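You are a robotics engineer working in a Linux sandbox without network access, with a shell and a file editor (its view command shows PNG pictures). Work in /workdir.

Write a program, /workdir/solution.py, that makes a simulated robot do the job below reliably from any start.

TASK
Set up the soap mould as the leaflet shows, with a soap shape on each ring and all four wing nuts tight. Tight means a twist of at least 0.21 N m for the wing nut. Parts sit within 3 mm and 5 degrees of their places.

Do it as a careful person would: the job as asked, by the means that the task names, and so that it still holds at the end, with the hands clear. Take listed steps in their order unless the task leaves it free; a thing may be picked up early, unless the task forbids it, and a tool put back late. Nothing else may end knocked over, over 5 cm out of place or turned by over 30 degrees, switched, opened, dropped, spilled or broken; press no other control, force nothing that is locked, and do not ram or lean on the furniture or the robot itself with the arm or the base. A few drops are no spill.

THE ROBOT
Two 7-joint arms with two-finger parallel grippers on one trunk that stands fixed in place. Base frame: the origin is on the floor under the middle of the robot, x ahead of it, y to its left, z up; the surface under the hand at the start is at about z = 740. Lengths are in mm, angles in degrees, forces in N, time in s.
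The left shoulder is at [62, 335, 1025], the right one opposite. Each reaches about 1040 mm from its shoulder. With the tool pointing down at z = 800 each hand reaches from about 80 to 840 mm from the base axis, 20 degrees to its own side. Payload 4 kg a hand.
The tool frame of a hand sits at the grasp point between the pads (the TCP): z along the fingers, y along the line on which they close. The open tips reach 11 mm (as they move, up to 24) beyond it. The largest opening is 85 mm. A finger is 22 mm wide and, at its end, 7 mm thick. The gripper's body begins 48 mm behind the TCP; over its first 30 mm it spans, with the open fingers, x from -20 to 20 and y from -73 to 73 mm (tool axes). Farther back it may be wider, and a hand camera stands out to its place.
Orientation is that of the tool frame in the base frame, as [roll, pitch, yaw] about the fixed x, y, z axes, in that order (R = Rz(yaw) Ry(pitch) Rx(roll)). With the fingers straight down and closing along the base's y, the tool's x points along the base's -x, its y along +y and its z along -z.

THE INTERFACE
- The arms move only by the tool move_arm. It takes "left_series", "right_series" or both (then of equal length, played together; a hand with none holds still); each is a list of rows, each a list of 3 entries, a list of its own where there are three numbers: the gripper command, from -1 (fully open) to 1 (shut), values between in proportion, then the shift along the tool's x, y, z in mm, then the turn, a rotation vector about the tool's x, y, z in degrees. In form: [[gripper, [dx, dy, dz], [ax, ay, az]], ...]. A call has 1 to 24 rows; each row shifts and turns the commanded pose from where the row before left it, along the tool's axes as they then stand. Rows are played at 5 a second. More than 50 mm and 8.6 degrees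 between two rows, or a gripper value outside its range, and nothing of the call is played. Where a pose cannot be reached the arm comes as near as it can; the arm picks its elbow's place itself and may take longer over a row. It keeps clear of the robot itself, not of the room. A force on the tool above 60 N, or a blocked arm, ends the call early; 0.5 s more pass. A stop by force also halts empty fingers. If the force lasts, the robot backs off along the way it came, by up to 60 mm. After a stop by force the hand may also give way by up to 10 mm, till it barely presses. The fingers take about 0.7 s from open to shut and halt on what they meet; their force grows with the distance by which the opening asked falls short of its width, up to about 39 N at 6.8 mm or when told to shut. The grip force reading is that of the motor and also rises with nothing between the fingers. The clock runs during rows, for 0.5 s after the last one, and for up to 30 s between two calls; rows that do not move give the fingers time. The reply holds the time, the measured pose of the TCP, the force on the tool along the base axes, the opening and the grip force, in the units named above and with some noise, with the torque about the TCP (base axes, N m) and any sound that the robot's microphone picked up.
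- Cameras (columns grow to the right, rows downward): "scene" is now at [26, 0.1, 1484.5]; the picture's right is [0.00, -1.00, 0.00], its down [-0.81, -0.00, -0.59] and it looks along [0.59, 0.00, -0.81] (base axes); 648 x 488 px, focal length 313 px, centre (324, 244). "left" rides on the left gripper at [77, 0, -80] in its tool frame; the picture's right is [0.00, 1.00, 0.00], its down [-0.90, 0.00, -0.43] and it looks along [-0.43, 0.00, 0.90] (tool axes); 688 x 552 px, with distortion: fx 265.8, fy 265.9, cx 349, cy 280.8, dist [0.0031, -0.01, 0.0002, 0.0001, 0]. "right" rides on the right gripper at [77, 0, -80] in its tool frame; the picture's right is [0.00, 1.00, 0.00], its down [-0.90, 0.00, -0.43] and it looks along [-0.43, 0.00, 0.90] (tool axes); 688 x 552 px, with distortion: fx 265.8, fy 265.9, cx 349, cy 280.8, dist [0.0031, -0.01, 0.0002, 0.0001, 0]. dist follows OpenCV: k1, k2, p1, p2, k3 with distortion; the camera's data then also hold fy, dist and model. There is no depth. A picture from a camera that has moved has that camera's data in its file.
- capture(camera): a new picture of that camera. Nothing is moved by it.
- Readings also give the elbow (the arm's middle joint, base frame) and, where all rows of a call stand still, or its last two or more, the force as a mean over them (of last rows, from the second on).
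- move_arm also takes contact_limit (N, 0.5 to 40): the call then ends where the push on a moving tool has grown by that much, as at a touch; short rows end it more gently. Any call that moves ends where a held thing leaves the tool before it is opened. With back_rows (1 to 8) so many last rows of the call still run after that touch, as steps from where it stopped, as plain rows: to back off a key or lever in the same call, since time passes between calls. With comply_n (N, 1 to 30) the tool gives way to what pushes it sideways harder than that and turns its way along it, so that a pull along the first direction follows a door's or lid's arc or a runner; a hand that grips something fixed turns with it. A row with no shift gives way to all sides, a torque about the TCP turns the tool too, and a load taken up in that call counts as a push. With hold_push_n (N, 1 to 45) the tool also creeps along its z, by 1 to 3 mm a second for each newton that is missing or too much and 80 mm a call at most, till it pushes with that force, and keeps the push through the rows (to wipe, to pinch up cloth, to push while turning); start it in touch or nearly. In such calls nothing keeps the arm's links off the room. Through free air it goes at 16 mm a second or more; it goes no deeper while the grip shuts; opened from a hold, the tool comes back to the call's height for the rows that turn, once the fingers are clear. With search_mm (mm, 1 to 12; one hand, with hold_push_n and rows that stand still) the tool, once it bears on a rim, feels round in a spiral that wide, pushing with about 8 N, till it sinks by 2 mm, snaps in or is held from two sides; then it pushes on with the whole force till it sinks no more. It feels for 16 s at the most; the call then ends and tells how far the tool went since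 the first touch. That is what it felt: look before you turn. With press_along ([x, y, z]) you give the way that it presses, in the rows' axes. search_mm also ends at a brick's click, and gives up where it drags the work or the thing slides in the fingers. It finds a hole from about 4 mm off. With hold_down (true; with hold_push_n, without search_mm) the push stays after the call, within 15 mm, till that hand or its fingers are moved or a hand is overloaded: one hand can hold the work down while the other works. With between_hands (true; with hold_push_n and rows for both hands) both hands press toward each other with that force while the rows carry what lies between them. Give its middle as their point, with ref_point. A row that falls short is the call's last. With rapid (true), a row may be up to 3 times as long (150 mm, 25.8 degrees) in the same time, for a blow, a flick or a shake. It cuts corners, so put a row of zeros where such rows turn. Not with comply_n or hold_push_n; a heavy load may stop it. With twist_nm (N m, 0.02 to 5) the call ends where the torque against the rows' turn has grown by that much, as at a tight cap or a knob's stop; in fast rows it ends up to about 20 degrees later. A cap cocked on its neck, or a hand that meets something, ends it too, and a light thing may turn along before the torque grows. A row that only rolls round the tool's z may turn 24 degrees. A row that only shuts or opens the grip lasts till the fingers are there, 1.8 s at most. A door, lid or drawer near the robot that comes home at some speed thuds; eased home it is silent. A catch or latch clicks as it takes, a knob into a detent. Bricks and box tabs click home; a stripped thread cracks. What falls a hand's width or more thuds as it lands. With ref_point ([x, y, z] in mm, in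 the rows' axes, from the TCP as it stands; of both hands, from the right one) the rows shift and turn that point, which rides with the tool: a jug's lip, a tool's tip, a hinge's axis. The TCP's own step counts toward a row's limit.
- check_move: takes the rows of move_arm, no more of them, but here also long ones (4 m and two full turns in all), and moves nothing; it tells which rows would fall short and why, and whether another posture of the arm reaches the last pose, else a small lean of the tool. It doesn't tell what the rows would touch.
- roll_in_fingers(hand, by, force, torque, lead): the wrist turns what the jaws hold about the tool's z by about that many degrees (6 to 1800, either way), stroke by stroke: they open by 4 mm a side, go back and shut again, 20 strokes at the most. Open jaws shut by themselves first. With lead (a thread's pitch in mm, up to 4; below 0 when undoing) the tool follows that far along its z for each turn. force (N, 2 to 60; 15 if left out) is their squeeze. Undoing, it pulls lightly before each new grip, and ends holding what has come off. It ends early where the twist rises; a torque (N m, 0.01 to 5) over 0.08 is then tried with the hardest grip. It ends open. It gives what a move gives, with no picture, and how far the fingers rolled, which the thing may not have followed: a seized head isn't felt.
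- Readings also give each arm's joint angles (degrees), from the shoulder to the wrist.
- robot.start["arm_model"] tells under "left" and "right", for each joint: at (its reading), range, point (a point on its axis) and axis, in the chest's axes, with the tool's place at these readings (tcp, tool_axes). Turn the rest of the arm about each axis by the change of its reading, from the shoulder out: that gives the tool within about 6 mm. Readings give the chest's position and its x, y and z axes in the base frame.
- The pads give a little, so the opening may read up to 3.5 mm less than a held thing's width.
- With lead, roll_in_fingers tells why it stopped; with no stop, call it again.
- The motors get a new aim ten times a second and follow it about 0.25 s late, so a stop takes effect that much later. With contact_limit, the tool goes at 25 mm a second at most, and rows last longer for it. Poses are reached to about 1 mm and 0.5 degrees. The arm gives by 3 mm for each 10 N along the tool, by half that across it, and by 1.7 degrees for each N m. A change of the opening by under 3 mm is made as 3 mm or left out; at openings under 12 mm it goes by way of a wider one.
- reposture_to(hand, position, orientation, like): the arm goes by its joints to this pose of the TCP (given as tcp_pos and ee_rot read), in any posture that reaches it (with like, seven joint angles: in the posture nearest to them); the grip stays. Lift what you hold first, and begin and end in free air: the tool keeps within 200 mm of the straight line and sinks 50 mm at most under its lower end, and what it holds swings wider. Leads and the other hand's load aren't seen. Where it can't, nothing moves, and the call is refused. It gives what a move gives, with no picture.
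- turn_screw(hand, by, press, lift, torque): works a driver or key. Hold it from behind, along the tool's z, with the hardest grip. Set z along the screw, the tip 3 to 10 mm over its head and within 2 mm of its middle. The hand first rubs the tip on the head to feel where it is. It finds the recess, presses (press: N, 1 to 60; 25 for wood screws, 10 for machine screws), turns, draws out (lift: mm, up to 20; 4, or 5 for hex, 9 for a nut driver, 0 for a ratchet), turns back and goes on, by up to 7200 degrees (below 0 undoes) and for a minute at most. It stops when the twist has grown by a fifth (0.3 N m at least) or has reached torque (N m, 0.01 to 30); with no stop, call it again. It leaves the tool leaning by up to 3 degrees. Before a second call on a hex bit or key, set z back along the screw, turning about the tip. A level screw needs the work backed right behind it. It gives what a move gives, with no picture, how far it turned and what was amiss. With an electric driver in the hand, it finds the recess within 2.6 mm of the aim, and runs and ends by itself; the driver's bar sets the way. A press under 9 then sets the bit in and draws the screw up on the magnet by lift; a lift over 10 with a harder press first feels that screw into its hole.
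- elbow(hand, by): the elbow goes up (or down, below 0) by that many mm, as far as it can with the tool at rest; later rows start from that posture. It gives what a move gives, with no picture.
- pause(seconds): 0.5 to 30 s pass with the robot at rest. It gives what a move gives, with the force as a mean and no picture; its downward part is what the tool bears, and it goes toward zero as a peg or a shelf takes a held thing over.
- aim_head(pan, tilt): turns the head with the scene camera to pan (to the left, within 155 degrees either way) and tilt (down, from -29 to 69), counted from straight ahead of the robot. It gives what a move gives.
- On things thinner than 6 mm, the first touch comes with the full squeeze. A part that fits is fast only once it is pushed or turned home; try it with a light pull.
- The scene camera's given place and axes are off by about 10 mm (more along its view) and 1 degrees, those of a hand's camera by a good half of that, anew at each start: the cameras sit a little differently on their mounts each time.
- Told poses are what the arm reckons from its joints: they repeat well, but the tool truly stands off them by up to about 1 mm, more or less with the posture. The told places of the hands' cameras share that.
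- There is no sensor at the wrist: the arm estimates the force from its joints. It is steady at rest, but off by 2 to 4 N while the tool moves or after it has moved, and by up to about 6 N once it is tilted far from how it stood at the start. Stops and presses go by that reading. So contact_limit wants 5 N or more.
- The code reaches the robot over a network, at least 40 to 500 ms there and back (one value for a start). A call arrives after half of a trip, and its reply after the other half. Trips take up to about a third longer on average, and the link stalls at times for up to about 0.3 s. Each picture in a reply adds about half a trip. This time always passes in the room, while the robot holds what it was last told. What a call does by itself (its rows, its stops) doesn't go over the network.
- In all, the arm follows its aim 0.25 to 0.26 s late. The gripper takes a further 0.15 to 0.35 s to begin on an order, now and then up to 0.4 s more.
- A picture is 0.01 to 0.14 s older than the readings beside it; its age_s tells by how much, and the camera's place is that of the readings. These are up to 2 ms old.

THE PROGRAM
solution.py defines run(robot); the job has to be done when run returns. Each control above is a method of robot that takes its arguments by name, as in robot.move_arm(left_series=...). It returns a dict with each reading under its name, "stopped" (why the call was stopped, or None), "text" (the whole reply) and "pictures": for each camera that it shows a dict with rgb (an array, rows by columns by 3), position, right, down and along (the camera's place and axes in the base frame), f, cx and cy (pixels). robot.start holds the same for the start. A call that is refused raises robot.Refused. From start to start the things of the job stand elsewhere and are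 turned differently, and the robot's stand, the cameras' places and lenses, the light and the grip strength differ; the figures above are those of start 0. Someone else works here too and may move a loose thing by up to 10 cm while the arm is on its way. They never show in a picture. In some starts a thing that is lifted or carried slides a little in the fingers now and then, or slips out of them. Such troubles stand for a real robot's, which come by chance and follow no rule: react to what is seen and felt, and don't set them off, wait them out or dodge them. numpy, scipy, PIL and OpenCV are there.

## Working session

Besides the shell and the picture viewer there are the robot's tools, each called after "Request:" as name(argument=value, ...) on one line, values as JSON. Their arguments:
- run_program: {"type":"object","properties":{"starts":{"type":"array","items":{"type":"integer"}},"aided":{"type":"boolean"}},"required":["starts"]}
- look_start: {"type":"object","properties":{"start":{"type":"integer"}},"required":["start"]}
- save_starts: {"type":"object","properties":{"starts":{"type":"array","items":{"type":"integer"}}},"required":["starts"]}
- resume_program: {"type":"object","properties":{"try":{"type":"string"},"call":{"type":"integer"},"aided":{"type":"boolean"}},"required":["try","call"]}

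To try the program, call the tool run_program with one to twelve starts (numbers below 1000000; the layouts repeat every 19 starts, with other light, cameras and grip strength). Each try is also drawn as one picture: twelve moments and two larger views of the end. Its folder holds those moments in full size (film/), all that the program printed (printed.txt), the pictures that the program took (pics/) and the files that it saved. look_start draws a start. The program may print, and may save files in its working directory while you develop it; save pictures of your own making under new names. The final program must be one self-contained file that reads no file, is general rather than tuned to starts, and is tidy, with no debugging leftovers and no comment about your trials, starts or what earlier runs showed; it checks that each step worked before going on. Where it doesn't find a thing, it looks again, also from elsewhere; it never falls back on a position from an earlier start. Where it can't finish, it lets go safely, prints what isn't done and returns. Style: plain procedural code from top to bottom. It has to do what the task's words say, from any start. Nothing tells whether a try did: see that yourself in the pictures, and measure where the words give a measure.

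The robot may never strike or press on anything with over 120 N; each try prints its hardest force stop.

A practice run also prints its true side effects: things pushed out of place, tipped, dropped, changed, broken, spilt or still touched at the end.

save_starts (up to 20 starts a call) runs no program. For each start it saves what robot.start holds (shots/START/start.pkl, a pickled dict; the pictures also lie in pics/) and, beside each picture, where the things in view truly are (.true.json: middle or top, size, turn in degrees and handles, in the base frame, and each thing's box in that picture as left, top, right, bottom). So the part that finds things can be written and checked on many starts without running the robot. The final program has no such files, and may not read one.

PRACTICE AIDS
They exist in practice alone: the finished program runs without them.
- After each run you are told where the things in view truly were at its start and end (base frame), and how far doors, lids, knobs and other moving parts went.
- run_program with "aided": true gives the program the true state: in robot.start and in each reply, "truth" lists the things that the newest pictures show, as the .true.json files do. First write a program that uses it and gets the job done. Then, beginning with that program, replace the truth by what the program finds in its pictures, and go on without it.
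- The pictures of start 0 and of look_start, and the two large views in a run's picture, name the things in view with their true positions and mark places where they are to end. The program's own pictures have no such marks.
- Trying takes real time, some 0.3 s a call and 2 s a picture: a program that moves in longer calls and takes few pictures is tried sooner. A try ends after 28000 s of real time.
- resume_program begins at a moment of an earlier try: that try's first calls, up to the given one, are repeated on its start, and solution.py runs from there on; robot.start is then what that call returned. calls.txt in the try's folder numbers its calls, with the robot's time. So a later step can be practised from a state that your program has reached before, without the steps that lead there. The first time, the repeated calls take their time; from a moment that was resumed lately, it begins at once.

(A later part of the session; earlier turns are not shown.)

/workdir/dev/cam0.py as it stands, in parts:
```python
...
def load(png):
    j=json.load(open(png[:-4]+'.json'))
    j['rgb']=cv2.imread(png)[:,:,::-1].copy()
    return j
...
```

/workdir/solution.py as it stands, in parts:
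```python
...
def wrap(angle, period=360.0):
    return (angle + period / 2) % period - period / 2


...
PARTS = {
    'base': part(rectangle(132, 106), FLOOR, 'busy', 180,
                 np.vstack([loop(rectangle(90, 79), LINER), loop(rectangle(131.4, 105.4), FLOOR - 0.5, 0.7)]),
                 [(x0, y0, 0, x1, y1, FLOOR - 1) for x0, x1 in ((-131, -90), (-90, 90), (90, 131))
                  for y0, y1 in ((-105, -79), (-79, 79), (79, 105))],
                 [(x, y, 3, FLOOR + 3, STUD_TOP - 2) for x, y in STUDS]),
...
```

Request:
run_program(starts=[229,230,231,232,233,234,235,236,237,238,239,247])

```text
start 229: the program ran to its end; ended at 2442 s after 1108 calls; force stops 0; side effects: none; picture: runs/037_start229/film.png
truly, at the start (base frame, mm): mould base middle [539.0, 49.0, 781.0], turned -89.0 degrees; long divider middle [441.0, -206.0, 768.0], turned -91.0 degrees; long wall middle [398.0, 409.0, 760.0], turned -91.0 degrees; end wall middle [475.0, -206.0, 768.0], turned -91.0 degrees; cross divider middle [377.0, -205.0, 768.0], turned -91.0 degrees; clamp bar middle [507.0, 360.0, 746.0], turned -90.0 degrees; long wall middle [443.0, 474.0, 760.0], turned -86.0 degrees; end wall middle [513.0, -206.0, 768.0], turned -91.0 degrees; cross divider middle [409.0, -205.0, 768.0], turned -91.0 degrees; clamp bar middle [608.0, 349.0, 746.0], turned 89.0 degrees; soap heart middle [698.0, -291.0, 752.0], turned -24.0 degrees; soap star middle [622.0, -145.0, 752.0], turned 102.0 degrees; soap flower middle [781.0, -351.0, 752.0], turned -66.0 degrees; soap flower middle [669.0, -228.0, 752.0], turned -9.0 degrees; soap star middle [593.0, -275.0, 752.0], turned -88.0 degrees; soap heart middle [456.0, -342.0, 752.0], turned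 -144.0 degrees
truly, at the end (base frame, mm): mould base middle [539.0, 48.0, 781.0], turned -89.0 degrees; long divider middle [539.0, 48.0, 778.0], turned -89.0 degrees; long wall middle [449.0, 46.0, 778.0], turned -89.0 degrees; end wall middle [541.0, -49.0, 778.0], turned 1.0 degrees; cross divider middle [540.0, 17.0, 778.0], turned 1.0 degrees; clamp bar middle [542.0, -64.0, 804.0], turned -179.0 degrees; long wall middle [629.0, 49.0, 778.0], turned 91.0 degrees; end wall middle [538.0, 145.0, 778.0], turned -179.0 degrees; cross divider middle [538.0, 79.0, 778.0], turned 1.0 degrees; clamp bar middle [537.0, 160.0, 804.0], turned -179.0 degrees; soap heart middle [581.0, -13.0, 770.0], turned 91.0 degrees; soap star middle [580.0, 48.0, 770.0], turned 163.0 degrees; soap flower middle [500.0, -14.0, 770.0], turned 31.0 degrees; soap flower middle [580.0, 111.0, 770.0], turned -89.0 degrees; soap star middle [499.0, 47.0, 770.0], turned -89.0 degrees; soap heart middle [497.0, 110.0, 770.0], turned -89.0 degrees
Trying again: the clamp bar is not where it was.
Done: the mould is set up and its nuts are tight.

start 230: the program ran to its end; ended at 1953 s after 1011 calls; force stops 0; side effects: none; picture: runs/037_start230/film.png
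truly, at the start (base frame, mm): mould base middle [371.0, -52.0, 781.0], turned 0.0 degrees; long divider middle [356.0, -270.0, 768.0], turned -90.0 degrees; long wall middle [276.0, 232.0, 760.0], turned -83.0 degrees; end wall middle [554.0, -235.0, 760.0], turned -150.0 degrees; cross divider middle [292.0, -270.0, 768.0], turned -90.0 degrees; clamp bar middle [404.0, 313.0, 746.0], turned 92.0 degrees; long wall middle [342.0, 331.0, 760.0], turned 90.0 degrees; end wall middle [428.0, -270.0, 768.0], turned -90.0 degrees; cross divider middle [324.0, -270.0, 768.0], turned -90.0 degrees; clamp bar middle [494.0, 335.0, 746.0], turned -110.0 degrees; soap heart middle [557.0, -35.0, 752.0], turned 69.0 degrees; soap star middle [608.0, -395.0, 752.0], turned -17.0 degrees; soap flower middle [565.0, -141.0, 752.0], turned -28.0 degrees; soap flower middle [698.0, -335.0, 752.0], turned -76.0 degrees; soap star middle [522.0, -349.0, 752.0], turned 11.0 degrees; soap heart middle [633.0, -76.0, 752.0], turned 48.0 degrees
truly, at the end (base frame, mm): mould base middle [371.0, -51.0, 781.0], turned 0.0 degrees; long divider middle [372.0, -51.0, 778.0], turned -180.0 degrees; long wall middle [372.0, -141.0, 778.0], turned 0.0 degrees; end wall middle [468.0, -51.0, 778.0], turned 90.0 degrees; cross divider middle [341.0, -51.0, 778.0], turned -90.0 degrees; clamp bar middle [260.0, -51.0, 804.0], turned 90.0 degrees; long wall middle [372.0, 39.0, 778.0], turned 180.0 degrees; end wall middle [274.0, -51.0, 778.0], turned -90.0 degrees; cross divider middle [402.0, -50.0, 778.0], turned -90.0 degrees; clamp bar middle [484.0, -51.0, 804.0], turned -90.0 degrees; soap heart middle [310.0, -93.0, 770.0], turned 0.0 degrees; soap star middle [371.0, -91.0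, 770.0], turned 73.0 degrees; soap flower middle [433.0, -92.0, 770.0], turned -61.0 degrees; soap flower middle [310.0, -10.0, 770.0], turned -60.0 degrees; soap star middle [373.0, -9.0, 770.0], turned -36.0 degrees; soap heart middle [433.0, -10.0, 770.0], turned -179.0 degrees
Done: the mould is set up and its nuts are tight.

start 231: the program ran to its end; ended at 2107 s after 1007 calls; force stops 0; side effects: none; picture: runs/037_start231/film.png
truly, at the start (base frame, mm): mould base middle [466.0, 51.0, 781.0], turned 1.0 degrees; long divider middle [361.0, -228.0, 768.0], turned -90.0 degrees; long wall middle [272.0, 144.0, 760.0], turned -84.0 degrees; end wall middle [395.0, -228.0, 768.0], turned -90.0 degrees; cross divider middle [297.0, -228.0, 768.0], turned -90.0 degrees; clamp bar middle [415.0, 350.0, 746.0], turned -95.0 degrees; long wall middle [343.0, 397.0, 760.0], turned 97.0 degrees; end wall middle [433.0, -228.0, 768.0], turned -90.0 degrees; cross divider middle [329.0, -228.0, 768.0], turned -90.0 degrees; clamp bar middle [509.0, 341.0, 746.0], turned -67.0 degrees; soap heart middle [387.0, -368.0, 752.0], turned -14.0 degrees; soap star middle [535.0, -247.0, 752.0], turned -29.0 degrees; soap flower middle [627.0, -306.0, 752.0], turned -71.0 degrees; soap flower middle [568.0, -160.0, 752.0], turned 89.0 degrees; soap star middle [569.0, -105.0, 752.0], turned -79.0 degrees; soap heart middle [515.0, -133.0, 752.0], turned 70.0 degrees
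truly, at the end (base frame, mm): mould base middle [466.0, 50.0, 781.0], turned 1.0 degrees; long divider middle [466.0, 52.0, 778.0], turned -180.0 degrees; long wall middle [467.0, -39.0, 778.0], turned 1.0 degrees; end wall middle [369.0, 51.0, 778.0], turned -89.0 degrees; cross divider middle [435.0, 52.0, 778.0], turned 91.0 degrees; clamp bar middle [354.0, 50.0, 804.0], turned -89.0 degrees; long wall middle [465.0, 141.0, 778.0], turned -179.0 degrees; end wall middle [563.0, 53.0, 778.0], turned 91.0 degrees; cross divider middle [497.0, 52.0, 778.0], turned 90.0 degrees; clamp bar middle [578.0, 53.0, 804.0], turned -89.0 degrees; soap heart middle [527.0, 92.0, 770.0], turned -179.0 degrees; soap star middle [467.0, 93.0, 770.0], turned -108.0 degrees; soap flower middle [403.0, 91.0, 770.0], turned -119.0 degrees; soap flower middle [528.0, 11.0, 770.0], turned 1.0 degrees; soap star middle [468.0, 12.0, 770.0], turned 1.0 degrees; soap heart middle [404.0, 10.0, 770.0], turned 1.0 degrees
Done: the mould is set up and its nuts are tight.

start 232: the program ran to its end; ended at 1972 s after 1011 calls; force stops 0; side effects: none; picture: runs/037_start232/film.png
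truly, at the start (base frame, mm): mould base middle [545.0, 120.0, 781.0], turned -90.0 degrees; long divider middle [438.0, -215.0, 768.0], turned -96.0 degrees; long wall middle [394.0, 436.0, 760.0], turned -84.0 degrees; end wall middle [472.0, -219.0, 768.0], turned -96.0 degrees; cross divider middle [374.0, -209.0, 768.0], turned -96.0 degrees; clamp bar middle [595.0, 455.0, 746.0], turned -17.0 degrees; long wall middle [445.0, 425.0, 760.0], turned 90.0 degrees; end wall middle [645.0, -66.0, 760.0], turned 178.0 degrees; cross divider middle [406.0, -212.0, 768.0], turned -96.0 degrees; clamp bar middle [606.0, 619.0, 746.0], turned 15.0 degrees; soap heart middle [458.0, -65.0, 752.0], turned 169.0 degrees; soap star middle [724.0, -252.0, 752.0], turned 5.0 degrees; soap flower middle [384.0, 95.0, 752.0], turned 121.0 degrees; soap flower middle [834.0, -163.0, 752.0], turned 12.0 degrees; soap star middle [734.0, -189.0, 752.0], turned -91.0 degrees; soap heart middle [640.0, -203.0, 752.0], turned 78.0 degrees
truly, at the end (base frame, mm): mould base middle [545.0, 121.0, 781.0], turned -90.0 degrees; long divider middle [544.0, 120.0, 778.0], turned -90.0 degrees; long wall middle [454.0, 120.0, 778.0], turned -90.0 degrees; end wall middle [544.0, 217.0, 778.0], turned -180.0 degrees; cross divider middle [544.0, 90.0, 778.0], turned 0.0 degrees; clamp bar middle [545.0, 232.0, 804.0], turned -180.0 degrees; long wall middle [635.0, 120.0, 778.0], turned 90.0 degrees; end wall middle [545.0, 23.0, 778.0], turned 0.0 degrees; cross divider middle [544.0, 152.0, 778.0], turned 0.0 degrees; clamp bar middle [545.0, 8.0, 804.0], turned -180.0 degrees; soap heart middle [585.0, 60.0, 770.0], turned 89.0 degrees; soap star middle [505.0, 121.0, 770.0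], turned -90.0 degrees; soap flower middle [504.0, 59.0, 770.0], turned 90.0 degrees; soap flower middle [586.0, 184.0, 770.0], turned 90.0 degrees; soap star middle [587.0, 122.0, 770.0], turned -54.0 degrees; soap heart middle [504.0, 183.0, 770.0], turned -90.0 degrees
Done: the mould is set up and its nuts are tight.

start 233: the program ran to its end; ended at 2394 s after 1177 calls; force stops 0; side effects: none; picture: runs/037_start233/film.png
truly, at the start (base frame, mm): mould base middle [390.0, 58.0, 781.0], turned -2.0 degrees; long divider middle [321.0, -162.0, 768.0], turned -98.0 degrees; long wall middle [230.0, 379.0, 760.0], turned -88.0 degrees; end wall middle [355.0, -166.0, 768.0], turned -98.0 degrees; cross divider middle [257.0, -153.0, 768.0], turned -98.0 degrees; clamp bar middle [370.0, 435.0, 746.0], turned -89.0 degrees; long wall middle [292.0, 418.0, 760.0], turned 84.0 degrees; end wall middle [392.0, -171.0, 768.0], turned -98.0 degrees; cross divider middle [289.0, -157.0, 768.0], turned -98.0 degrees; clamp bar middle [477.0, 318.0, 746.0], turned -120.0 degrees; soap heart middle [646.0, -192.0, 752.0], turned 24.0 degrees; soap star middle [433.0, -339.0, 752.0], turned 108.0 degrees; soap flower middle [506.0, -110.0, 752.0], turned -150.0 degrees; soap flower middle [553.0, -321.0, 752.0], turned -148.0 degrees; soap star middle [475.0, -252.0, 752.0], turned -158.0 degrees; soap heart middle [212.0, -14.0, 752.0], turned 66.0 degrees
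truly, at the end (base frame, mm): mould base middle [390.0, 58.0, 781.0], turned -2.0 degrees; long divider middle [390.0, 58.0, 778.0], turned -2.0 degrees; long wall middle [387.0, -32.0, 778.0], turned -2.0 degrees; end wall middle [487.0, 54.0, 778.0], turned 88.0 degrees; cross divider middle [422.0, 56.0, 778.0], turned 88.0 degrees; clamp bar middle [502.0, 55.0, 804.0], turned 88.0 degrees; long wall middle [393.0, 148.0, 778.0], turned 178.0 degrees; end wall middle [293.0, 61.0, 778.0], turned -92.0 degrees; cross divider middle [359.0, 58.0, 778.0], turned 88.0 degrees; clamp bar middle [278.0, 61.0, 804.0], turned -92.0 degrees; soap heart middle [454.0, 97.0, 770.0], turned 176.0 degrees; soap star middle [389.0, 15.0, 770.0], turned -146.0 degrees; soap flower middle [329.0, 101.0, 770.0], turned -2.0 degrees; soap flower middle [451.0, 15.0, 770.0], turned 118.0 degrees; soap star middle [390.0, 99.0, 770.0], turned 106.0 degrees; soap heart middle [328.0, 20.0, 770.0], turned -2.0 degrees
Trying again: the flower has not stayed in its place.
Trying again: the wing nut is not where it was.
Done: the mould is set up and its nuts are tight.

start 234: the program ran to its end; ended at 2270 s after 1181 calls; force stops 0; side effects: none; picture: runs/037_start234/film.png
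truly, at the start (base frame, mm): mould base middle [434.0, 100.0, 781.0], turned -178.0 degrees; long divider middle [356.0, -220.0, 768.0], turned -90.0 degrees; long wall middle [299.0, 391.0, 760.0], turned -90.0 degrees; end wall middle [255.0, -192.0, 760.0], turned -90.0 degrees; cross divider middle [292.0, -220.0, 768.0], turned -90.0 degrees; clamp bar middle [417.0, 347.0, 746.0], turned 88.0 degrees; long wall middle [368.0, 400.0, 760.0], turned 90.0 degrees; end wall middle [465.0, -165.0, 760.0], turned 92.0 degrees; cross divider middle [324.0, -220.0, 768.0], turned -90.0 degrees; clamp bar middle [471.0, 360.0, 746.0], turned -90.0 degrees; soap heart middle [627.0, -60.0, 752.0], turned -165.0 degrees; soap star middle [574.0, -315.0, 752.0], turned 157.0 degrees; soap flower middle [540.0, -135.0, 752.0], turned 161.0 degrees; soap flower middle [588.0, -380.0, 752.0], turned -129.0 degrees; soap star middle [602.0, -122.0, 752.0], turned 157.0 degrees; soap heart middle [566.0, -215.0, 752.0], turned -28.0 degrees
truly, at the end (base frame, mm): mould base middle [434.0, 101.0, 781.0], turned -179.0 degrees; long divider middle [434.0, 101.0, 778.0], turned -179.0 degrees; long wall middle [432.0, 191.0, 778.0], turned -179.0 degrees; end wall middle [337.0, 99.0, 778.0], turned -89.0 degrees; cross divider middle [403.0, 100.0, 778.0], turned 91.0 degrees; clamp bar middle [322.0, 98.0, 804.0], turned 91.0 degrees; long wall middle [436.0, 11.0, 778.0], turned 1.0 degrees; end wall middle [531.0, 103.0, 778.0], turned 91.0 degrees; cross divider middle [465.0, 101.0, 778.0], turned 91.0 degrees; clamp bar middle [547.0, 104.0, 804.0], turned -89.0 degrees; soap heart middle [496.0, 144.0, 770.0], turned -178.0 degrees; soap star middle [432.0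, 142.0, 770.0], turned 109.0 degrees; soap flower middle [497.0, 63.0, 770.0], turned -119.0 degrees; soap flower middle [371.0, 141.0, 770.0], turned 2.0 degrees; soap star middle [433.0, 59.0, 770.0], turned 146.0 degrees; soap heart middle [373.0, 59.0, 770.0], turned 1.0 degrees
Trying again: the heart does not go home.
Trying again: the hand was stopped in row 11 (right hand): the held thing left the tool; the commanded pose is now the measured one.
Done: the mould is set up and its nuts are tight.

start 235: the program ran to its end; ended at 2008 s after 1029 calls; force stops 0; side effects: none; picture: runs/037_start235/film.png
truly, at the start (base frame, mm): mould base middle [418.0, 81.0, 781.0], turned -173.0 degrees; long divider middle [363.0, -184.0, 768.0], turned -124.0 degrees; long wall middle [266.0, 395.0, 760.0], turned -92.0 degrees; end wall middle [391.0, -202.0, 768.0], turned -124.0 degrees; cross divider middle [310.0, -148.0, 768.0], turned -124.0 degrees; clamp bar middle [390.0, 379.0, 746.0], turned -92.0 degrees; long wall middle [331.0, 416.0, 760.0], turned 96.0 degrees; end wall middle [423.0, -224.0, 768.0], turned -124.0 degrees; cross divider middle [336.0, -166.0, 768.0], turned -124.0 degrees; clamp bar middle [477.0, 336.0, 746.0], turned -98.0 degrees; soap heart middle [572.0, -102.0, 752.0], turned -22.0 degrees; soap star middle [390.0, -354.0, 752.0], turned 106.0 degrees; soap flower middle [606.0, 183.0, 752.0], turned 162.0 degrees; soap flower middle [518.0, -287.0, 752.0], turned 105.0 degrees; soap star middle [577.0, -380.0, 752.0], turned 157.0 degrees; soap heart middle [573.0, -230.0, 752.0], turned 172.0 degrees
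truly, at the end (base frame, mm): mould base middle [418.0, 81.0, 781.0], turned -173.0 degrees; long divider middle [417.0, 82.0, 778.0], turned -173.0 degrees; long wall middle [406.0, 171.0, 778.0], turned -173.0 degrees; end wall middle [322.0, 69.0, 778.0], turned -83.0 degrees; cross divider middle [387.0, 78.0, 778.0], turned 98.0 degrees; clamp bar middle [307.0, 67.0, 804.0], turned -83.0 degrees; long wall middle [430.0, -8.0, 778.0], turned 7.0 degrees; end wall middle [514.0, 94.0, 778.0], turned 97.0 degrees; cross divider middle [449.0, 86.0, 778.0], turned 98.0 degrees; clamp bar middle [529.0, 96.0, 804.0], turned -83.0 degrees; soap heart middle [474.0, 130.0, 770.0], turned -172.0 degrees; soap star middle [424.0, 40.0, 770.0], turned -136.0 degrees; soap flower middle [351.0, 114.0, 770.0], turned -173.0 degrees; soap flower middle [484.0, 49.0, 770.0], turned -172.0 degrees; soap star middle [411.0, 123.0, 770.0], turned 115.0 degrees; soap heart middle [361.0, 34.0, 770.0], turned 7.0 degrees
Done: the mould is set up and its nuts are tight.

start 236: the program ran to its end; ended at 2159 s after 1056 calls; force stops 0; side effects: none; picture: runs/037_start236/film.png
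truly, at the start (base frame, mm): mould base middle [400.0, 8.0, 781.0], turned -176.0 degrees; long divider middle [342.0, -246.0, 768.0], turned -89.0 degrees; long wall middle [304.0, 311.0, 760.0], turned 89.0 degrees; end wall middle [455.0, -438.0, 760.0], turned 170.0 degrees; cross divider middle [278.0, -246.0, 768.0], turned -89.0 degrees; clamp bar middle [415.0, 279.0, 746.0], turned -94.0 degrees; long wall middle [348.0, 313.0, 760.0], turned 93.0 degrees; end wall middle [414.0, -245.0, 768.0], turned -89.0 degrees; cross divider middle [310.0, -246.0, 768.0], turned -89.0 degrees; clamp bar middle [475.0, 248.0, 746.0], turned -92.0 degrees; soap heart middle [584.0, -60.0, 752.0], turned -163.0 degrees; soap star middle [538.0, -303.0, 752.0], turned -101.0 degrees; soap flower middle [519.0, -194.0, 752.0], turned 123.0 degrees; soap flower middle [597.0, -402.0, 752.0], turned -90.0 degrees; soap star middle [614.0, -176.0, 752.0], turned 175.0 degrees; soap heart middle [603.0, -119.0, 752.0], turned 89.0 degrees
truly, at the end (base frame, mm): mould base middle [399.0, 8.0, 781.0], turned -177.0 degrees; long divider middle [399.0, 9.0, 778.0], turned -177.0 degrees; long wall middle [395.0, 98.0, 778.0], turned -177.0 degrees; end wall middle [496.0, 13.0, 778.0], turned 93.0 degrees; cross divider middle [368.0, 7.0, 778.0], turned -87.0 degrees; clamp bar middle [288.0, 1.0, 804.0], turned -87.0 degrees; long wall middle [404.0, -82.0, 778.0], turned 3.0 degrees; end wall middle [302.0, 3.0, 778.0], turned -87.0 degrees; cross divider middle [430.0, 10.0, 778.0], turned -87.0 degrees; clamp bar middle [511.0, 13.0, 804.0], turned -87.0 degrees; soap heart middle [459.0, 52.0, 770.0], turned -176.0 degrees; soap star middle [400.0, -32.0, 770.0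], turned 3.0 degrees; soap flower middle [463.0, -29.0, 770.0], turned 63.0 degrees; soap flower middle [335.0, 46.0, 770.0], turned -117.0 degrees; soap star middle [395.0, 49.0, 770.0], turned 111.0 degrees; soap heart middle [340.0, -36.0, 770.0], turned 3.0 degrees
Trying again: the heart is not where it was.
Done: the mould is set up and its nuts are tight.

start 237: the program ran to its end; ended at 2156 s after 1067 calls; force stops 0; side effects: none; picture: runs/037_start237/film.png
truly, at the start (base frame, mm): mould base middle [467.0, -75.0, 781.0], turned 8.0 degrees; long divider middle [489.0, -348.0, 768.0], turned -99.0 degrees; long wall middle [327.0, 196.0, 760.0], turned -86.0 degrees; end wall middle [523.0, -354.0, 768.0], turned -99.0 degrees; cross divider middle [426.0, -338.0, 768.0], turned -99.0 degrees; clamp bar middle [457.0, 210.0, 746.0], turned -90.0 degrees; long wall middle [398.0, 207.0, 760.0], turned 87.0 degrees; end wall middle [560.0, -360.0, 768.0], turned -99.0 degrees; cross divider middle [458.0, -343.0, 768.0], turned -99.0 degrees; clamp bar middle [609.0, 333.0, 746.0], turned -1.0 degrees; soap heart middle [557.0, -536.0, 752.0], turned 2.0 degrees; soap star middle [652.0, -177.0, 752.0], turned -62.0 degrees; soap flower middle [657.0, -110.0, 752.0], turned -123.0 degrees; soap flower middle [651.0, -385.0, 752.0], turned -128.0 degrees; soap star middle [621.0, -494.0, 752.0], turned -124.0 degrees; soap heart middle [622.0, -561.0, 752.0], turned 18.0 degrees
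truly, at the end (base frame, mm): mould base middle [466.0, -75.0, 781.0], turned 7.0 degrees; long divider middle [467.0, -74.0, 778.0], turned -172.0 degrees; long wall middle [478.0, -164.0, 778.0], turned 7.0 degrees; end wall middle [563.0, -62.0, 778.0], turned 98.0 degrees; cross divider middle [436.0, -78.0, 778.0], turned -82.0 degrees; clamp bar middle [356.0, -90.0, 804.0], turned -82.0 degrees; long wall middle [455.0, 15.0, 778.0], turned -172.0 degrees; end wall middle [370.0, -88.0, 778.0], turned -82.0 degrees; cross divider middle [497.0, -70.0, 778.0], turned -82.0 degrees; clamp bar middle [578.0, -60.0, 804.0], turned 97.0 degrees; soap heart middle [410.0, -123.0, 770.0], turned 8.0 degrees; soap star middle [462.0, -35.0, 770.0], turned -173.0 degrees; soap flower middle [400.0, -42.0, 770.0], turned -52.0 degrees; soap flower middle [534.0, -107.0, 770.0], turned -113.0 degrees; soap star middle [473.0, -116.0, 770.0], turned -137.0 degrees; soap heart middle [522.0, -26.0, 770.0], turned -172.0 degrees
Trying again: no wing nut is to be seen.
Done: the mould is set up and its nuts are tight.

start 238: the program ran to its end; ended at 2278 s after 1065 calls; force stops 0; side effects: none; picture: runs/037_start238/film.png
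truly, at the start (base frame, mm): mould base middle [525.0, -34.0, 781.0], turned -91.0 degrees; long divider middle [397.0, -286.0, 768.0], turned -86.0 degrees; long wall middle [334.0, 303.0, 760.0], turned -91.0 degrees; end wall middle [431.0, -283.0, 768.0], turned -86.0 degrees; cross divider middle [333.0, -291.0, 768.0], turned -86.0 degrees; clamp bar middle [455.0, 294.0, 746.0], turned 97.0 degrees; long wall middle [390.0, 276.0, 760.0], turned 88.0 degrees; end wall middle [468.0, -280.0, 768.0], turned -86.0 degrees; cross divider middle [365.0, -288.0, 768.0], turned -86.0 degrees; clamp bar middle [524.0, 254.0, 746.0], turned -86.0 degrees; soap heart middle [613.0, -424.0, 752.0], turned 121.0 degrees; soap star middle [357.0, -462.0, 752.0], turned 162.0 degrees; soap flower middle [739.0, -410.0, 752.0], turned 97.0 degrees; soap flower middle [531.0, -261.0, 752.0], turned -154.0 degrees; soap star middle [461.0, -419.0, 752.0], turned 50.0 degrees; soap heart middle [543.0, -366.0, 752.0], turned -87.0 degrees
truly, at the end (base frame, mm): mould base middle [525.0, -34.0, 781.0], turned -92.0 degrees; long divider middle [525.0, -34.0, 778.0], turned -93.0 degrees; long wall middle [435.0, -30.0, 778.0], turned -92.0 degrees; end wall middle [521.0, -131.0, 778.0], turned -2.0 degrees; cross divider middle [524.0, -65.0, 778.0], turned -3.0 degrees; clamp bar middle [521.0, -145.0, 804.0], turned 178.0 degrees; long wall middle [615.0, -38.0, 778.0], turned 88.0 degrees; end wall middle [529.0, 63.0, 778.0], turned 178.0 degrees; cross divider middle [527.0, -3.0, 778.0], turned -2.0 degrees; clamp bar middle [529.0, 78.0, 804.0], turned -2.0 degrees; soap heart middle [564.0, -98.0, 770.0], turned 89.0 degrees; soap star middle [567.0, -33.0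, 770.0], turned 15.0 degrees; soap flower middle [569.0, 27.0, 770.0], turned -93.0 degrees; soap flower middle [482.0, -94.0, 770.0], turned -152.0 degrees; soap star middle [486.0, -33.0, 770.0], turned -92.0 degrees; soap heart middle [487.0, 30.0, 770.0], turned -92.0 degrees
Done: the mould is set up and its nuts are tight.

start 239: the program ran to its end; ended at 2407 s after 1070 calls; force stops 0; side effects: none; picture: runs/037_start239/film.png
truly, at the start (base frame, mm): mould base middle [495.0, -80.0, 781.0], turned -90.0 degrees; long divider middle [384.0, -343.0, 768.0], turned -89.0 degrees; long wall middle [315.0, -64.0, 760.0], turned -96.0 degrees; end wall middle [418.0, -342.0, 768.0], turned -89.0 degrees; cross divider middle [320.0, -344.0, 768.0], turned -89.0 degrees; clamp bar middle [470.0, 212.0, 746.0], turned -79.0 degrees; long wall middle [356.0, 214.0, 760.0], turned 99.0 degrees; end wall middle [536.0, -524.0, 760.0], turned 98.0 degrees; cross divider middle [352.0, -343.0, 768.0], turned -89.0 degrees; clamp bar middle [556.0, 179.0, 746.0], turned -94.0 degrees; soap heart middle [548.0, -259.0, 752.0], turned 11.0 degrees; soap star middle [540.0, -373.0, 752.0], turned -147.0 degrees; soap flower middle [737.0, -380.0, 752.0], turned 17.0 degrees; soap flower middle [630.0, -486.0, 752.0], turned -111.0 degrees; soap star middle [674.0, -397.0, 752.0], turned 138.0 degrees; soap heart middle [655.0, -228.0, 752.0], turned 16.0 degrees
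truly, at the end (base frame, mm): mould base middle [494.0, -80.0, 781.0], turned -91.0 degrees; long divider middle [495.0, -80.0, 778.0], turned -91.0 degrees; long wall middle [584.0, -81.0, 778.0], turned 89.0 degrees; end wall middle [493.0, -177.0, 778.0], turned -1.0 degrees; cross divider middle [494.0, -110.0, 778.0], turned -1.0 degrees; clamp bar middle [493.0, -192.0, 804.0], turned 179.0 degrees; long wall middle [404.0, -78.0, 778.0], turned -91.0 degrees; end wall middle [496.0, 17.0, 778.0], turned 179.0 degrees; cross divider middle [496.0, -49.0, 778.0], turned -1.0 degrees; clamp bar middle [496.0, 31.0, 804.0], turned -1.0 degrees; soap heart middle [534.0, -143.0, 770.0], turned 89.0 degrees; soap star middle [538.0, -80.0, 770.0], turned -55.0 degrees; soap flower middle [453.0, -141.0, 770.0], turned 29.0 degrees; soap flower middle [538.0, -19.0, 770.0], turned -151.0 degrees; soap star middle [454.0, -81.0, 770.0], turned -163.0 degrees; soap heart middle [455.0, -17.0, 770.0], turned -91.0 degrees
Trying again: no wing nut is to be seen.
Done: the mould is set up and its nuts are tight.

start 247: the program ran to its end; ended at 2081 s after 1046 calls; force stops 0; side effects: none; picture: runs/037_start247/film.png
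truly, at the start (base frame, mm): mould base middle [543.0, -51.0, 781.0], turned -90.0 degrees; long divider middle [444.0, -313.0, 768.0], turned -85.0 degrees; long wall middle [390.0, 48.0, 760.0], turned -85.0 degrees; end wall middle [478.0, -310.0, 768.0], turned -85.0 degrees; cross divider middle [380.0, -319.0, 768.0], turned -85.0 degrees; clamp bar middle [507.0, 260.0, 746.0], turned -90.0 degrees; long wall middle [452.0, 263.0, 760.0], turned 87.0 degrees; end wall middle [516.0, -307.0, 768.0], turned -85.0 degrees; cross divider middle [412.0, -316.0, 768.0], turned -85.0 degrees; clamp bar middle [609.0, 234.0, 746.0], turned 90.0 degrees; soap heart middle [485.0, -483.0, 752.0], turned -69.0 degrees; soap star middle [799.0, -413.0, 752.0], turned 163.0 degrees; soap flower middle [791.0, -273.0, 752.0], turned 72.0 degrees; soap flower middle [586.0, -253.0, 752.0], turned 10.0 degrees; soap star middle [644.0, -432.0, 752.0], turned -32.0 degrees; soap heart middle [698.0, -146.0, 752.0], turned 91.0 degrees
truly, at the end (base frame, mm): mould base middle [542.0, -50.0, 781.0], turned -90.0 degrees; long divider middle [543.0, -51.0, 778.0], turned -91.0 degrees; long wall middle [452.0, -50.0, 778.0], turned -90.0 degrees; end wall middle [544.0, 47.0, 778.0], turned 180.0 degrees; cross divider middle [543.0, -81.0, 778.0], turned 0.0 degrees; clamp bar middle [544.0, 61.0, 804.0], turned 0.0 degrees; long wall middle [633.0, -51.0, 778.0], turned 90.0 degrees; end wall middle [542.0, -148.0, 778.0], turned 0.0 degrees; cross divider middle [544.0, -19.0, 778.0], turned 0.0 degrees; clamp bar middle [542.0, -162.0, 804.0], turned 0.0 degrees; soap heart middle [583.0, -113.0, 770.0], turned 89.0 degrees; soap star middle [585.0, -50.0, 770.0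], turned -127.0 degrees; soap flower middle [584.0, 12.0, 770.0], turned 90.0 degrees; soap flower middle [501.0, -113.0, 770.0], turned -30.0 degrees; soap star middle [502.0, -50.0, 770.0], turned -162.0 degrees; soap heart middle [502.0, 12.0, 770.0], turned -90.0 degrees
Trying again: the heart is not where it was.
Done: the mould is set up and its nuts are tight.
```

```bash
cd /workdir; cmp solution.py dev/final_037.py && cmp solution.py runs/037_start229/solution.py && echo same; cat > dev/acc37.py <<'E'
import numpy as np
K=['base','long divider','long wall','end wall','cross divider','clamp bar','long wall','end wall','cross divider','clamp bar','heart','star','flower','flower','star','heart']
D={
229:"539 48 -89;539 48 -89;449 46 -89;541 -49 1;540 17 1;542 -64 -179;629 49 91;538 145 -179;538 79 1;537 160 -179;581 -13 91;580 48 163;500 -14 31;580 111 -89;499 47 -89;497 110 -89",
230:"371 -51 0;372 -51 -180;372 -141 0;468 -51 90;341 -51 -90;260 -51 90;372 39 180;274 -51 -90;402 -50 -90;484 -51 -90;310 -93 0;371 -91 73;433 -92 -61;310 -10 -60;373 -9 -36;433 -10 -179",
231:"466 50 1;466 52 -180;467 -39 1;369 51 -89;435 52 91;354 50 -89;465 141 -179;563 53 91;497 52 90;578 53 -89;527 92 -179;467 93 -108;403 91 -119;528 11 1;468 12 1;404 10 1",
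232:"545 121 -90;544 120 -90;454 120 -90;544 217 -180;544 90 0;545 232 -180;635 120 90;545 23 0;544 152 0;545 8 -180;585 60 89;505 121 -90;504 59 90;586 184 90;587 122 -54;504 183 -90",
233:"390 58 -2;390 58 -2;387 -32 -2;487 54 88;422 56 88;502 55 88;393 148 178;293 61 -92;359 58 88;278 61 -92;454 97 176;389 15 -146;329 101 -2;451 15 118;390 99 106;328 20 -2",
234:"434 101 -179;434 101 -179;432 191 -179;337 99 -89;403 100 91;322 98 91;436 11 1;531 103 91;465 101 91;547 104 -89;496 144 -178;432 142 109;497 63 -119;371 141 2;433 59 146;373 59 1",
235:"418 81 -173;417 82 -173;406 171 -173;322 69 -83;387 78 98;307 67 -83;430 -8 7;514 94 97;449 86 98;529 96 -83;474 130 -172;424 40 -136;351 114 -173;484 49 -172;411 123 115;361 34 7",
236:"399 8 -177;399 9 -177;395 98 -177;496 13 93;368 7 -87;288 1 -87;404 -82 3;302 3 -87;430 10 -87;511 13 -87;459 52 -176;400 -32 3;463 -29 63;335 46 -117;395 49 111;340 -36 3",
237:"466 -75 7;467 -74 -172;478 -164 7;563 -62 98;436 -78 -82;356 -90 -82;455 15 -172;370 -88 -82;497 -70 -82;578 -60 97;410 -123 8;462 -35 -173;400 -42 -52;534 -107 -113;473 -116 -137;522 -26 -172",
238:"525 -34 -92;525 -34 -93;435 -30 -92;521 -131 -2;524 -65 -3;521 -145 178;615 -38 88;529 63 178;527 -3 -2;529 78 -2;564 -98 89;567 -33 15;569 27 -93;482 -94 -152;486 -33 -92;487 30 -92",
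239:"494 -80 -91;495 -80 -91;584 -81 89;493 -177 -1;494 -110 -1;493 -192 179;404 -78 -91;496 17 179;496 -49 -1;496 31 -1;534 -143 89;538 -80 -55;453 -141 29;538 -19 -151;454 -81 -163;455 -17 -91",
247:"542 -50 -90;543 -51 -91;452 -50 -90;544 47 180;543 -81 0;544 61 0;633 -51 90;542 -148 0;544 -19 0;542 -162 0;583 -113 89;585 -50 -127;584 12 90;501 -113 -30;502 -50 -162;502 12 -90"}
import importlib.util,sys; sys.dont_write_bytecode=True
sp=importlib.util.spec_from_file_location('S','/workdir/solution.py'); S=importlib.util.module_from_spec(sp); sp.loader.exec_module(S)
P={'long divider':[(0,0,0)],'long wall':[(0,-90,0),(0,90,180)],'end wall':[(97,0,90),(-97,0,-90)],'cross divider':[(31,0,90),(-31,0,90)],'clamp bar':[(112,0,90),(-112,0,90)]}
for s,t in D.items():
    A=np.array([r.split() for r in t.split(';')],float); b=A[0]; a=np.radians(b[2]); R=np.array([[np.cos(a),np.sin(a)],[-np.sin(a),np.cos(a)]]); W=[]; used=set()
    for k,r in zip(K[1:],A[1:]):
        p=R@(r[:2]-b[:2]); opts=P.get(k) or [(x,y,0 if y<0 else 180) for x,y in S.RINGS]
        o=min(opts,key=lambda o:np.hypot(*(p-o[:2]))); used.add((k if k in P else 'soap',o))
        per=S.PARTS[k]['period']; e=min(abs(S.wrap(r[2]-b[2]-o[2]-f,per)) for f in ((0,180) if k in S.SOAPS else (0,)))
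        W.append((np.hypot(*(p-o[:2])),e,k))
    w=max(W); print(s,'places filled',len(used),'worst %.1f mm (%s), %.0f deg'%(w[0],w[2],max(x[1] for x in W)))
E
python3 dev/acc37.py; cat src/g_nuts.py | sed -n '/^def tighten/,$p'; python3 - <<'E'
import cv2,glob,numpy as np
ims=[]
for d in sorted(glob.glob('/workdir/runs/037_*')):
    f=sorted(glob.glob(d+'/pics/*_left.png')+glob.glob(d+'/pics/*_right.png'),key=lambda p:int(p.split('/')[-1].split('_')[0]))[-1]
    im=cv2.imread(f)[0:400,110:590].copy(); cv2.putText(im,d[-3:],(5,28),0,1,(0,0,255),2); ims.append(im)
cv2.imwrite('/workdir/dev/end37.png',np.vstack([np.hstack(ims[i:i+4]) for i in (0,4,8)]))
E
```

```text
same
229 places filled 15 worst 1.2 mm (flower), 0 deg
230 places filled 15 worst 2.2 mm (star), 1 deg
231 places filled 15 worst 3.3 mm (star), 1 deg
232 places filled 15 worst 1.4 mm (heart), 1 deg
233 places filled 15 worst 2.1 mm (star), 2 deg
234 places filled 15 worst 2.0 mm (star), 1 deg
235 places filled 15 worst 2.4 mm (star), 1 deg
236 places filled 15 worst 1.9 mm (star), 1 deg
237 places filled 15 worst 2.0 mm (star), 1 deg
238 places filled 15 worst 2.6 mm (star), 1 deg
239 places filled 15 worst 3.1 mm (star), 0 deg
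247 places filled 15 worst 2.2 mm (clamp bar), 1 deg
def tighten(robot, nut):
    around = loose(*KIT) + all_of('leaflet')
    hand = max(HANDS, key=lambda hand: min(ease(hand, nut_grip(hand, nut, turn), WIDE, around)
                                           for turn in range(-100, 141, 30)))
    nut['sunk'] = 0.0
    for _ in range(4):
        try:
            see_nut(robot, hand, nut)
            grip = nut_grip(hand, nut, wrap(yaw_of(nut_grip(hand, nut, -70)) - yaw_of(nut['pose']), 180) - 70)
            arms[hand]['grip'] = grip_for(WIDE)
            travel(robot, hand, raised(grip, 25))
            check(move(robot, hand, grip, 4, contact_limit=8))
            if not run_down(robot, hand, nut):
                raise Trouble('a wing nut does not get tight')
            if nut['sunk'] < THREAD - CLAMP_TOP - 2:
                raise Trouble('a wing nut binds before it is down')
            set_grip(robot, hand, WIDE)
            release(robot, hand)
            nut['tight'] = True
            return see_nut(robot, hand, nut)
        except Trouble as trouble:
            print('Trying again: %s.' % trouble)
            set_grip(robot, hand, WIDE)
            release(robot, hand)
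            find_mould_anew(robot)
    raise Trouble('a wing nut cannot be tightened')
```

View /workdir/dev/end37.png

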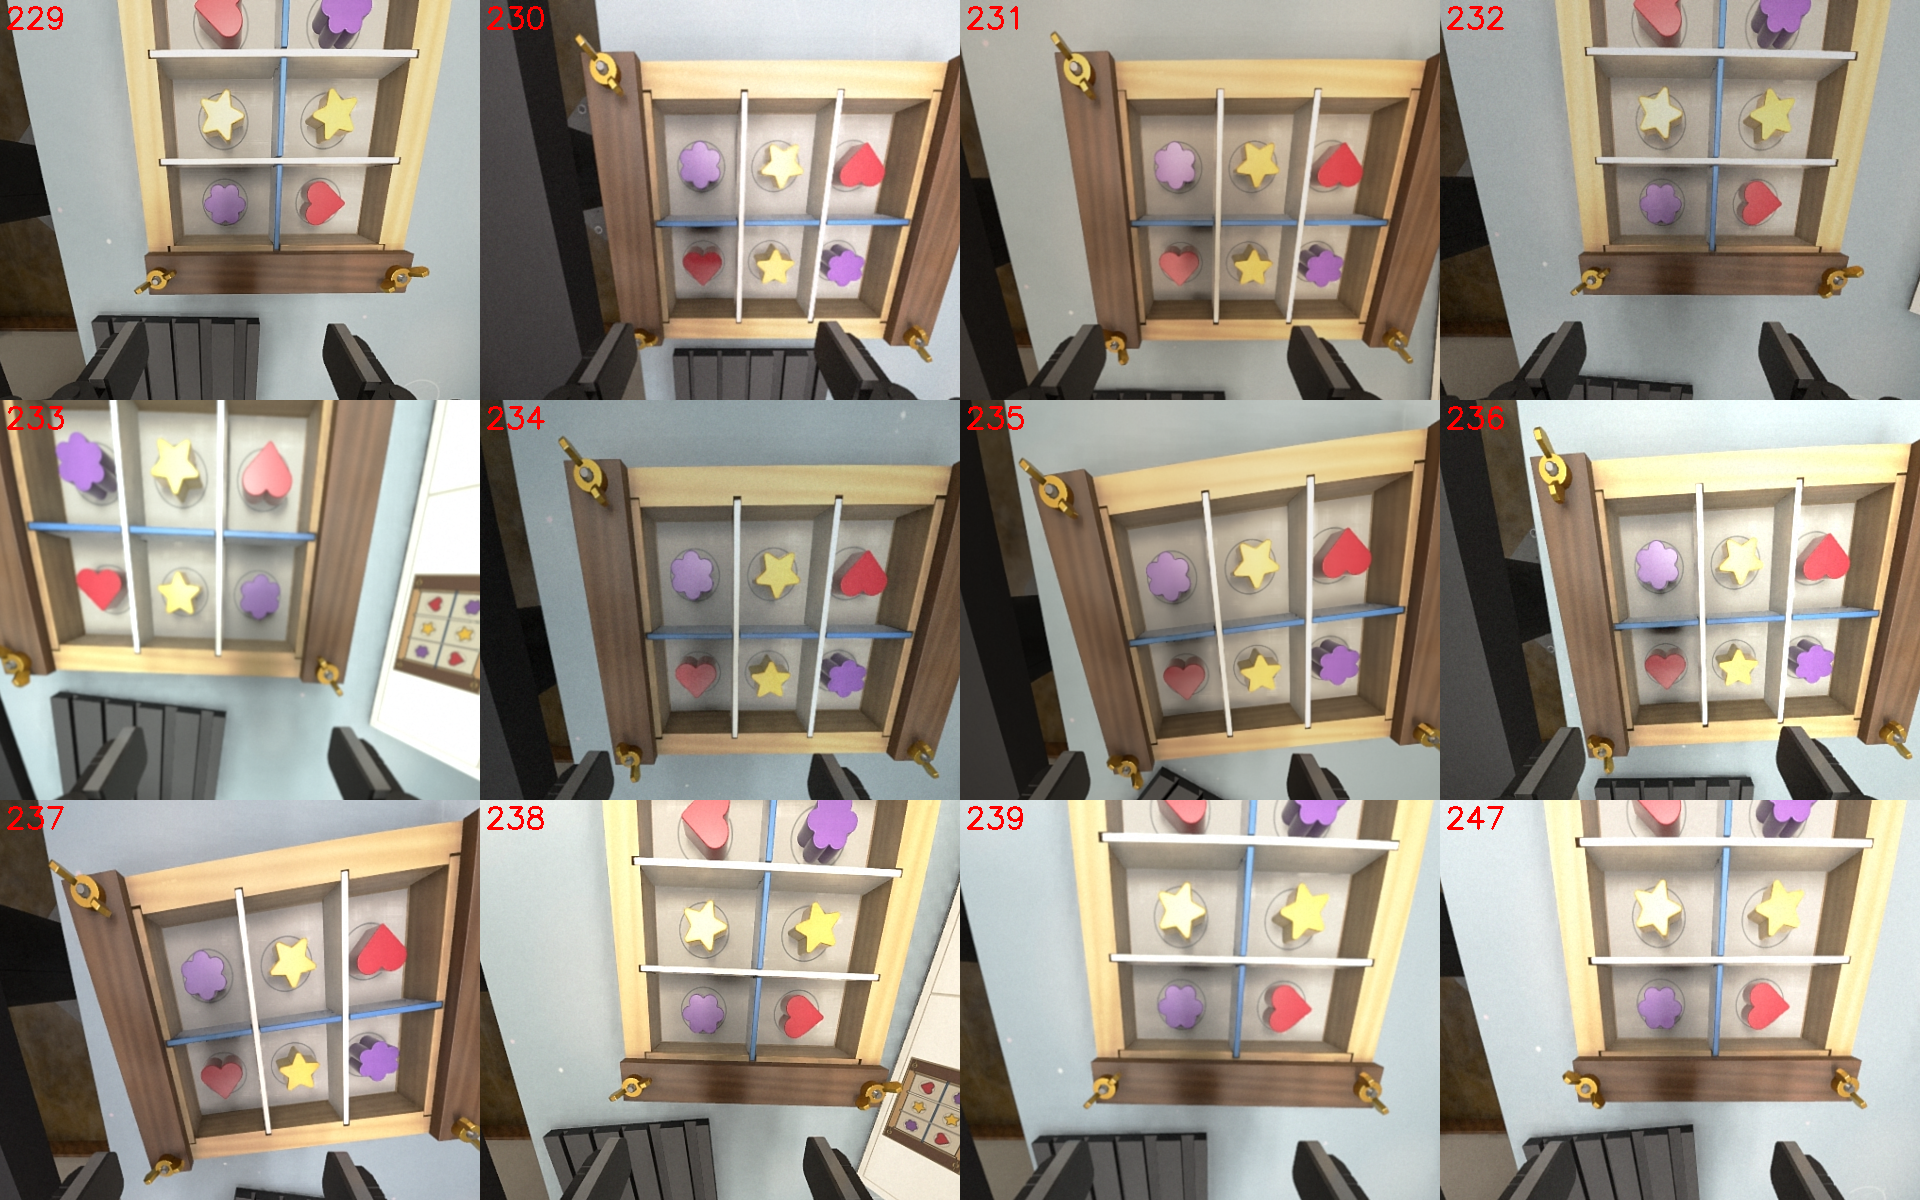

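View /workdir/runs/037_start234/film.png

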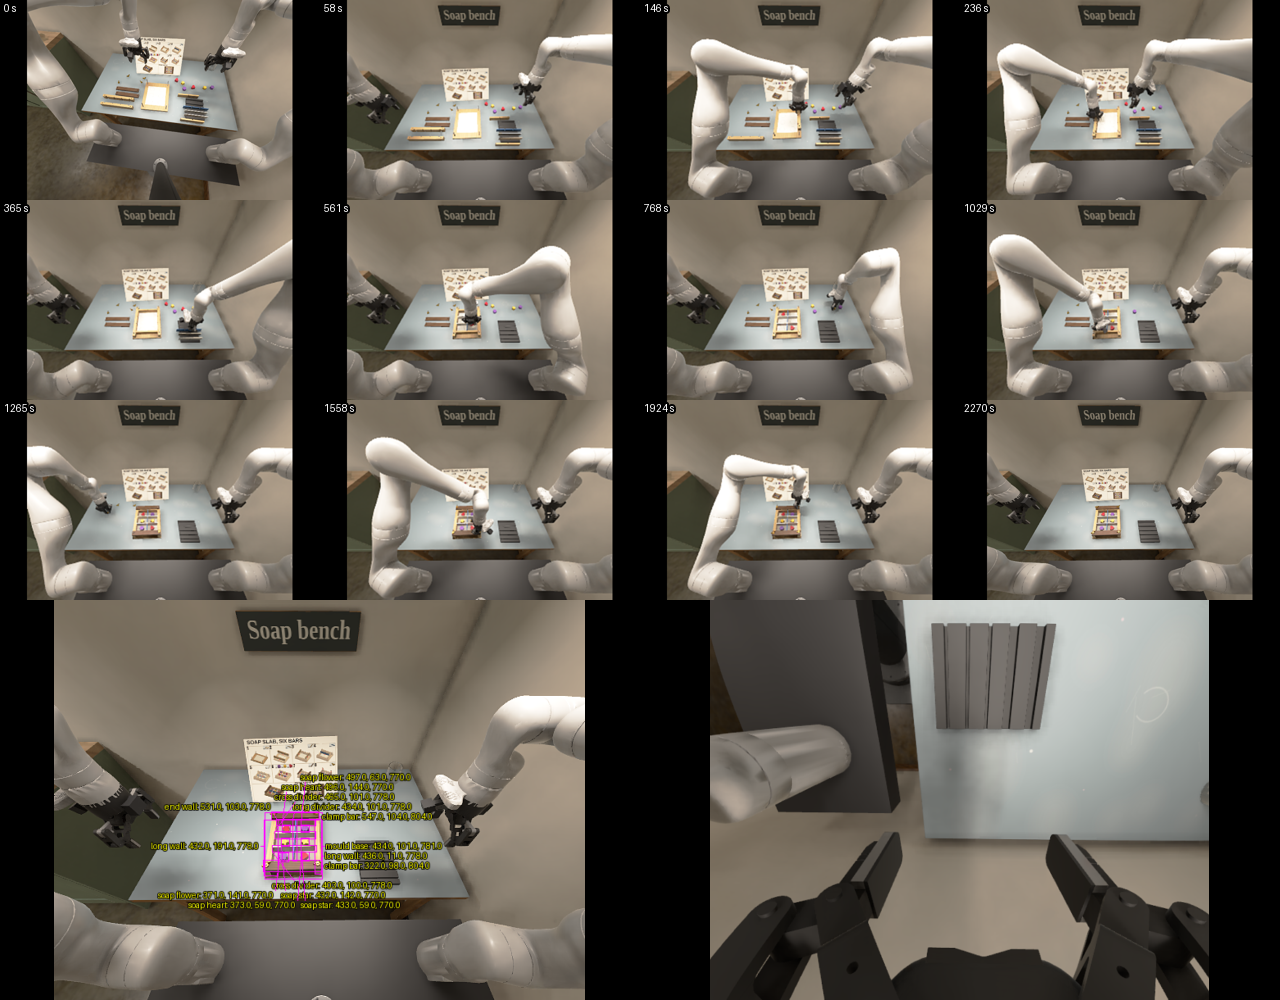

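```bash
cd /workdir; cat dev/acc.py | tail -15 | cut -c1-220; cat >> dev/acc37.py <<'E'
print()
top=S.PARTS['star']['top']; off=(top.max(0)+top.min(0))/2
print('model star: box',np.ptp(top,axis=0).round(1),'box middle from its centre',off.round(2))
import json,glob
for f in sorted(glob.glob('/workdir/shots/*/pics/*scene.true.json')+glob.glob('/workdir/start0/pics/*scene.true.json'))[:1]:
    d=json.load(open(f)); d=d if isinstance(d,list) else next(v for v in d.values() if isinstance(v,list))
    print([ {k:v for k,v in t.items() if k!='box'} for t in d if 'star' in str(t)][:1])
own=[];rows=[]
for s,t in D.items():
    A=np.array([r.split() for r in t.split(';')],float); b=A[0]
    rot=lambda d:np.array([[np.cos(np.radians(d)),-np.sin(np.radians(d))],[np.sin(np.radians(d)),np.cos(np.radians(d))]])
    rings=np.array(S.RINGS)@rot(b[2]).T+b[:2]
    for k,r in zip(K[1:],A[1:]):
        if k=='star':
            e=min(r[:2]-rings,key=np.linalg.norm); l=rot(r[2]).T@e; own.append(l); rows.append((s,np.linalg.norm(e),np.linalg.norm(l-off)))
own=np.array(own); print('error in the star\'s own frame: mean',own.mean(0).round(2),'sd',own.std(0).round(2))
for s in D: print(s,[('%.1f -> %.1f'%r[1:]) for r in rows if r[0]==s])
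E
python3 dev/acc37.py | tail -17
```

```text
"""acc.py file : each line 'start | x y yaw' x16 in the order of the tool's end list."""
import sys,numpy as np
N='base ldiv lwall ewall xdiv clamp lwall ewall xdiv clamp heart star flower flower star heart'.split()
P={'ldiv':([(0,0,0)],180),'lwall':([(0,-90,0),(0,90,180)],360),'ewall':([(97,0,90),(-97,0,-90)],360),'xdiv':([(31,0,90),(-31,0,90)],180),'clamp':([(112,0,90),(-112,0,90)],180),
'heart':([(-62,-41,0),(62,41,180)],360),'star':([(0,-41,0),(0,41,180)],72),'flower':([(62,-41,0),(-62,41,0)],60)}
for l in open(sys.argv[1]):
    s,d=l.split('|'); d=np.array(d.split(),float).reshape(16,3); b=d[0]; c,sn=np.cos(np.radians(b[2])),np.sin(np.radians(b[2]))
    worst=[]
    for n,p in zip(N[1:],d[1:]):
        q=p[:2].copy()
        if n=='star': q-=1.5*np.array([-np.sin(np.radians(p[2])),np.cos(np.radians(p[2]))])
        q-=b[:2]; loc=np.array([c*q[0]+sn*q[1],-sn*q[0]+c*q[1]]); pl,per=P[n]
        g=min(pl,key=lambda g:np.hypot(*(loc-g[:2]))); worst.append((np.hypot(*(loc-g[:2])),abs((p[2]-b[2]-g[2]+per/2)%per-per/2),n))
    a=max(worst); t=max(worst,key=lambda w:w[1]); print(s,'worst %.1f mm (%s), %.0f deg (%s); mean %.1f mm'%(a[0],a[2],t[1],t[2],np.mean([w[0] for w in worst])))
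247 places filled 15 worst 2.2 mm (clamp bar), 1 deg

model star: box [32.5 30.9] box middle from its centre [0.   1.36]
[{'name': 'soap star', 'centre': [799.0, -412.0, 752.0], 'size': [33.0, 31.0, 24.0], 'yaw': 163.0, 'tilt': 0, 'foot_top_z': [740.0, 764.0]}]
error in the star's own frame: mean [0.11 1.45] sd [1.05 0.67]
229 ['0.7 -> 0.7', '1.0 -> 0.5']
230 ['1.0 -> 1.4', '2.2 -> 1.2']
231 ['2.6 -> 2.5', '3.3 -> 2.1']
232 ['1.0 -> 0.4', '1.4 -> 0.2']
233 ['2.1 -> 1.0', '1.4 -> 0.4']
234 ['1.3 -> 0.4', '2.0 -> 1.0']
235 ['1.0 -> 0.7', '2.4 -> 2.0']
236 ['1.5 -> 1.2', '1.9 -> 0.8']
237 ['1.2 -> 1.1', '2.0 -> 1.3']
238 ['2.6 -> 1.8', '2.0 -> 0.7']
239 ['3.1 -> 1.9', '2.0 -> 0.7']
247 ['2.0 -> 1.2', '1.0 -> 1.4']
```

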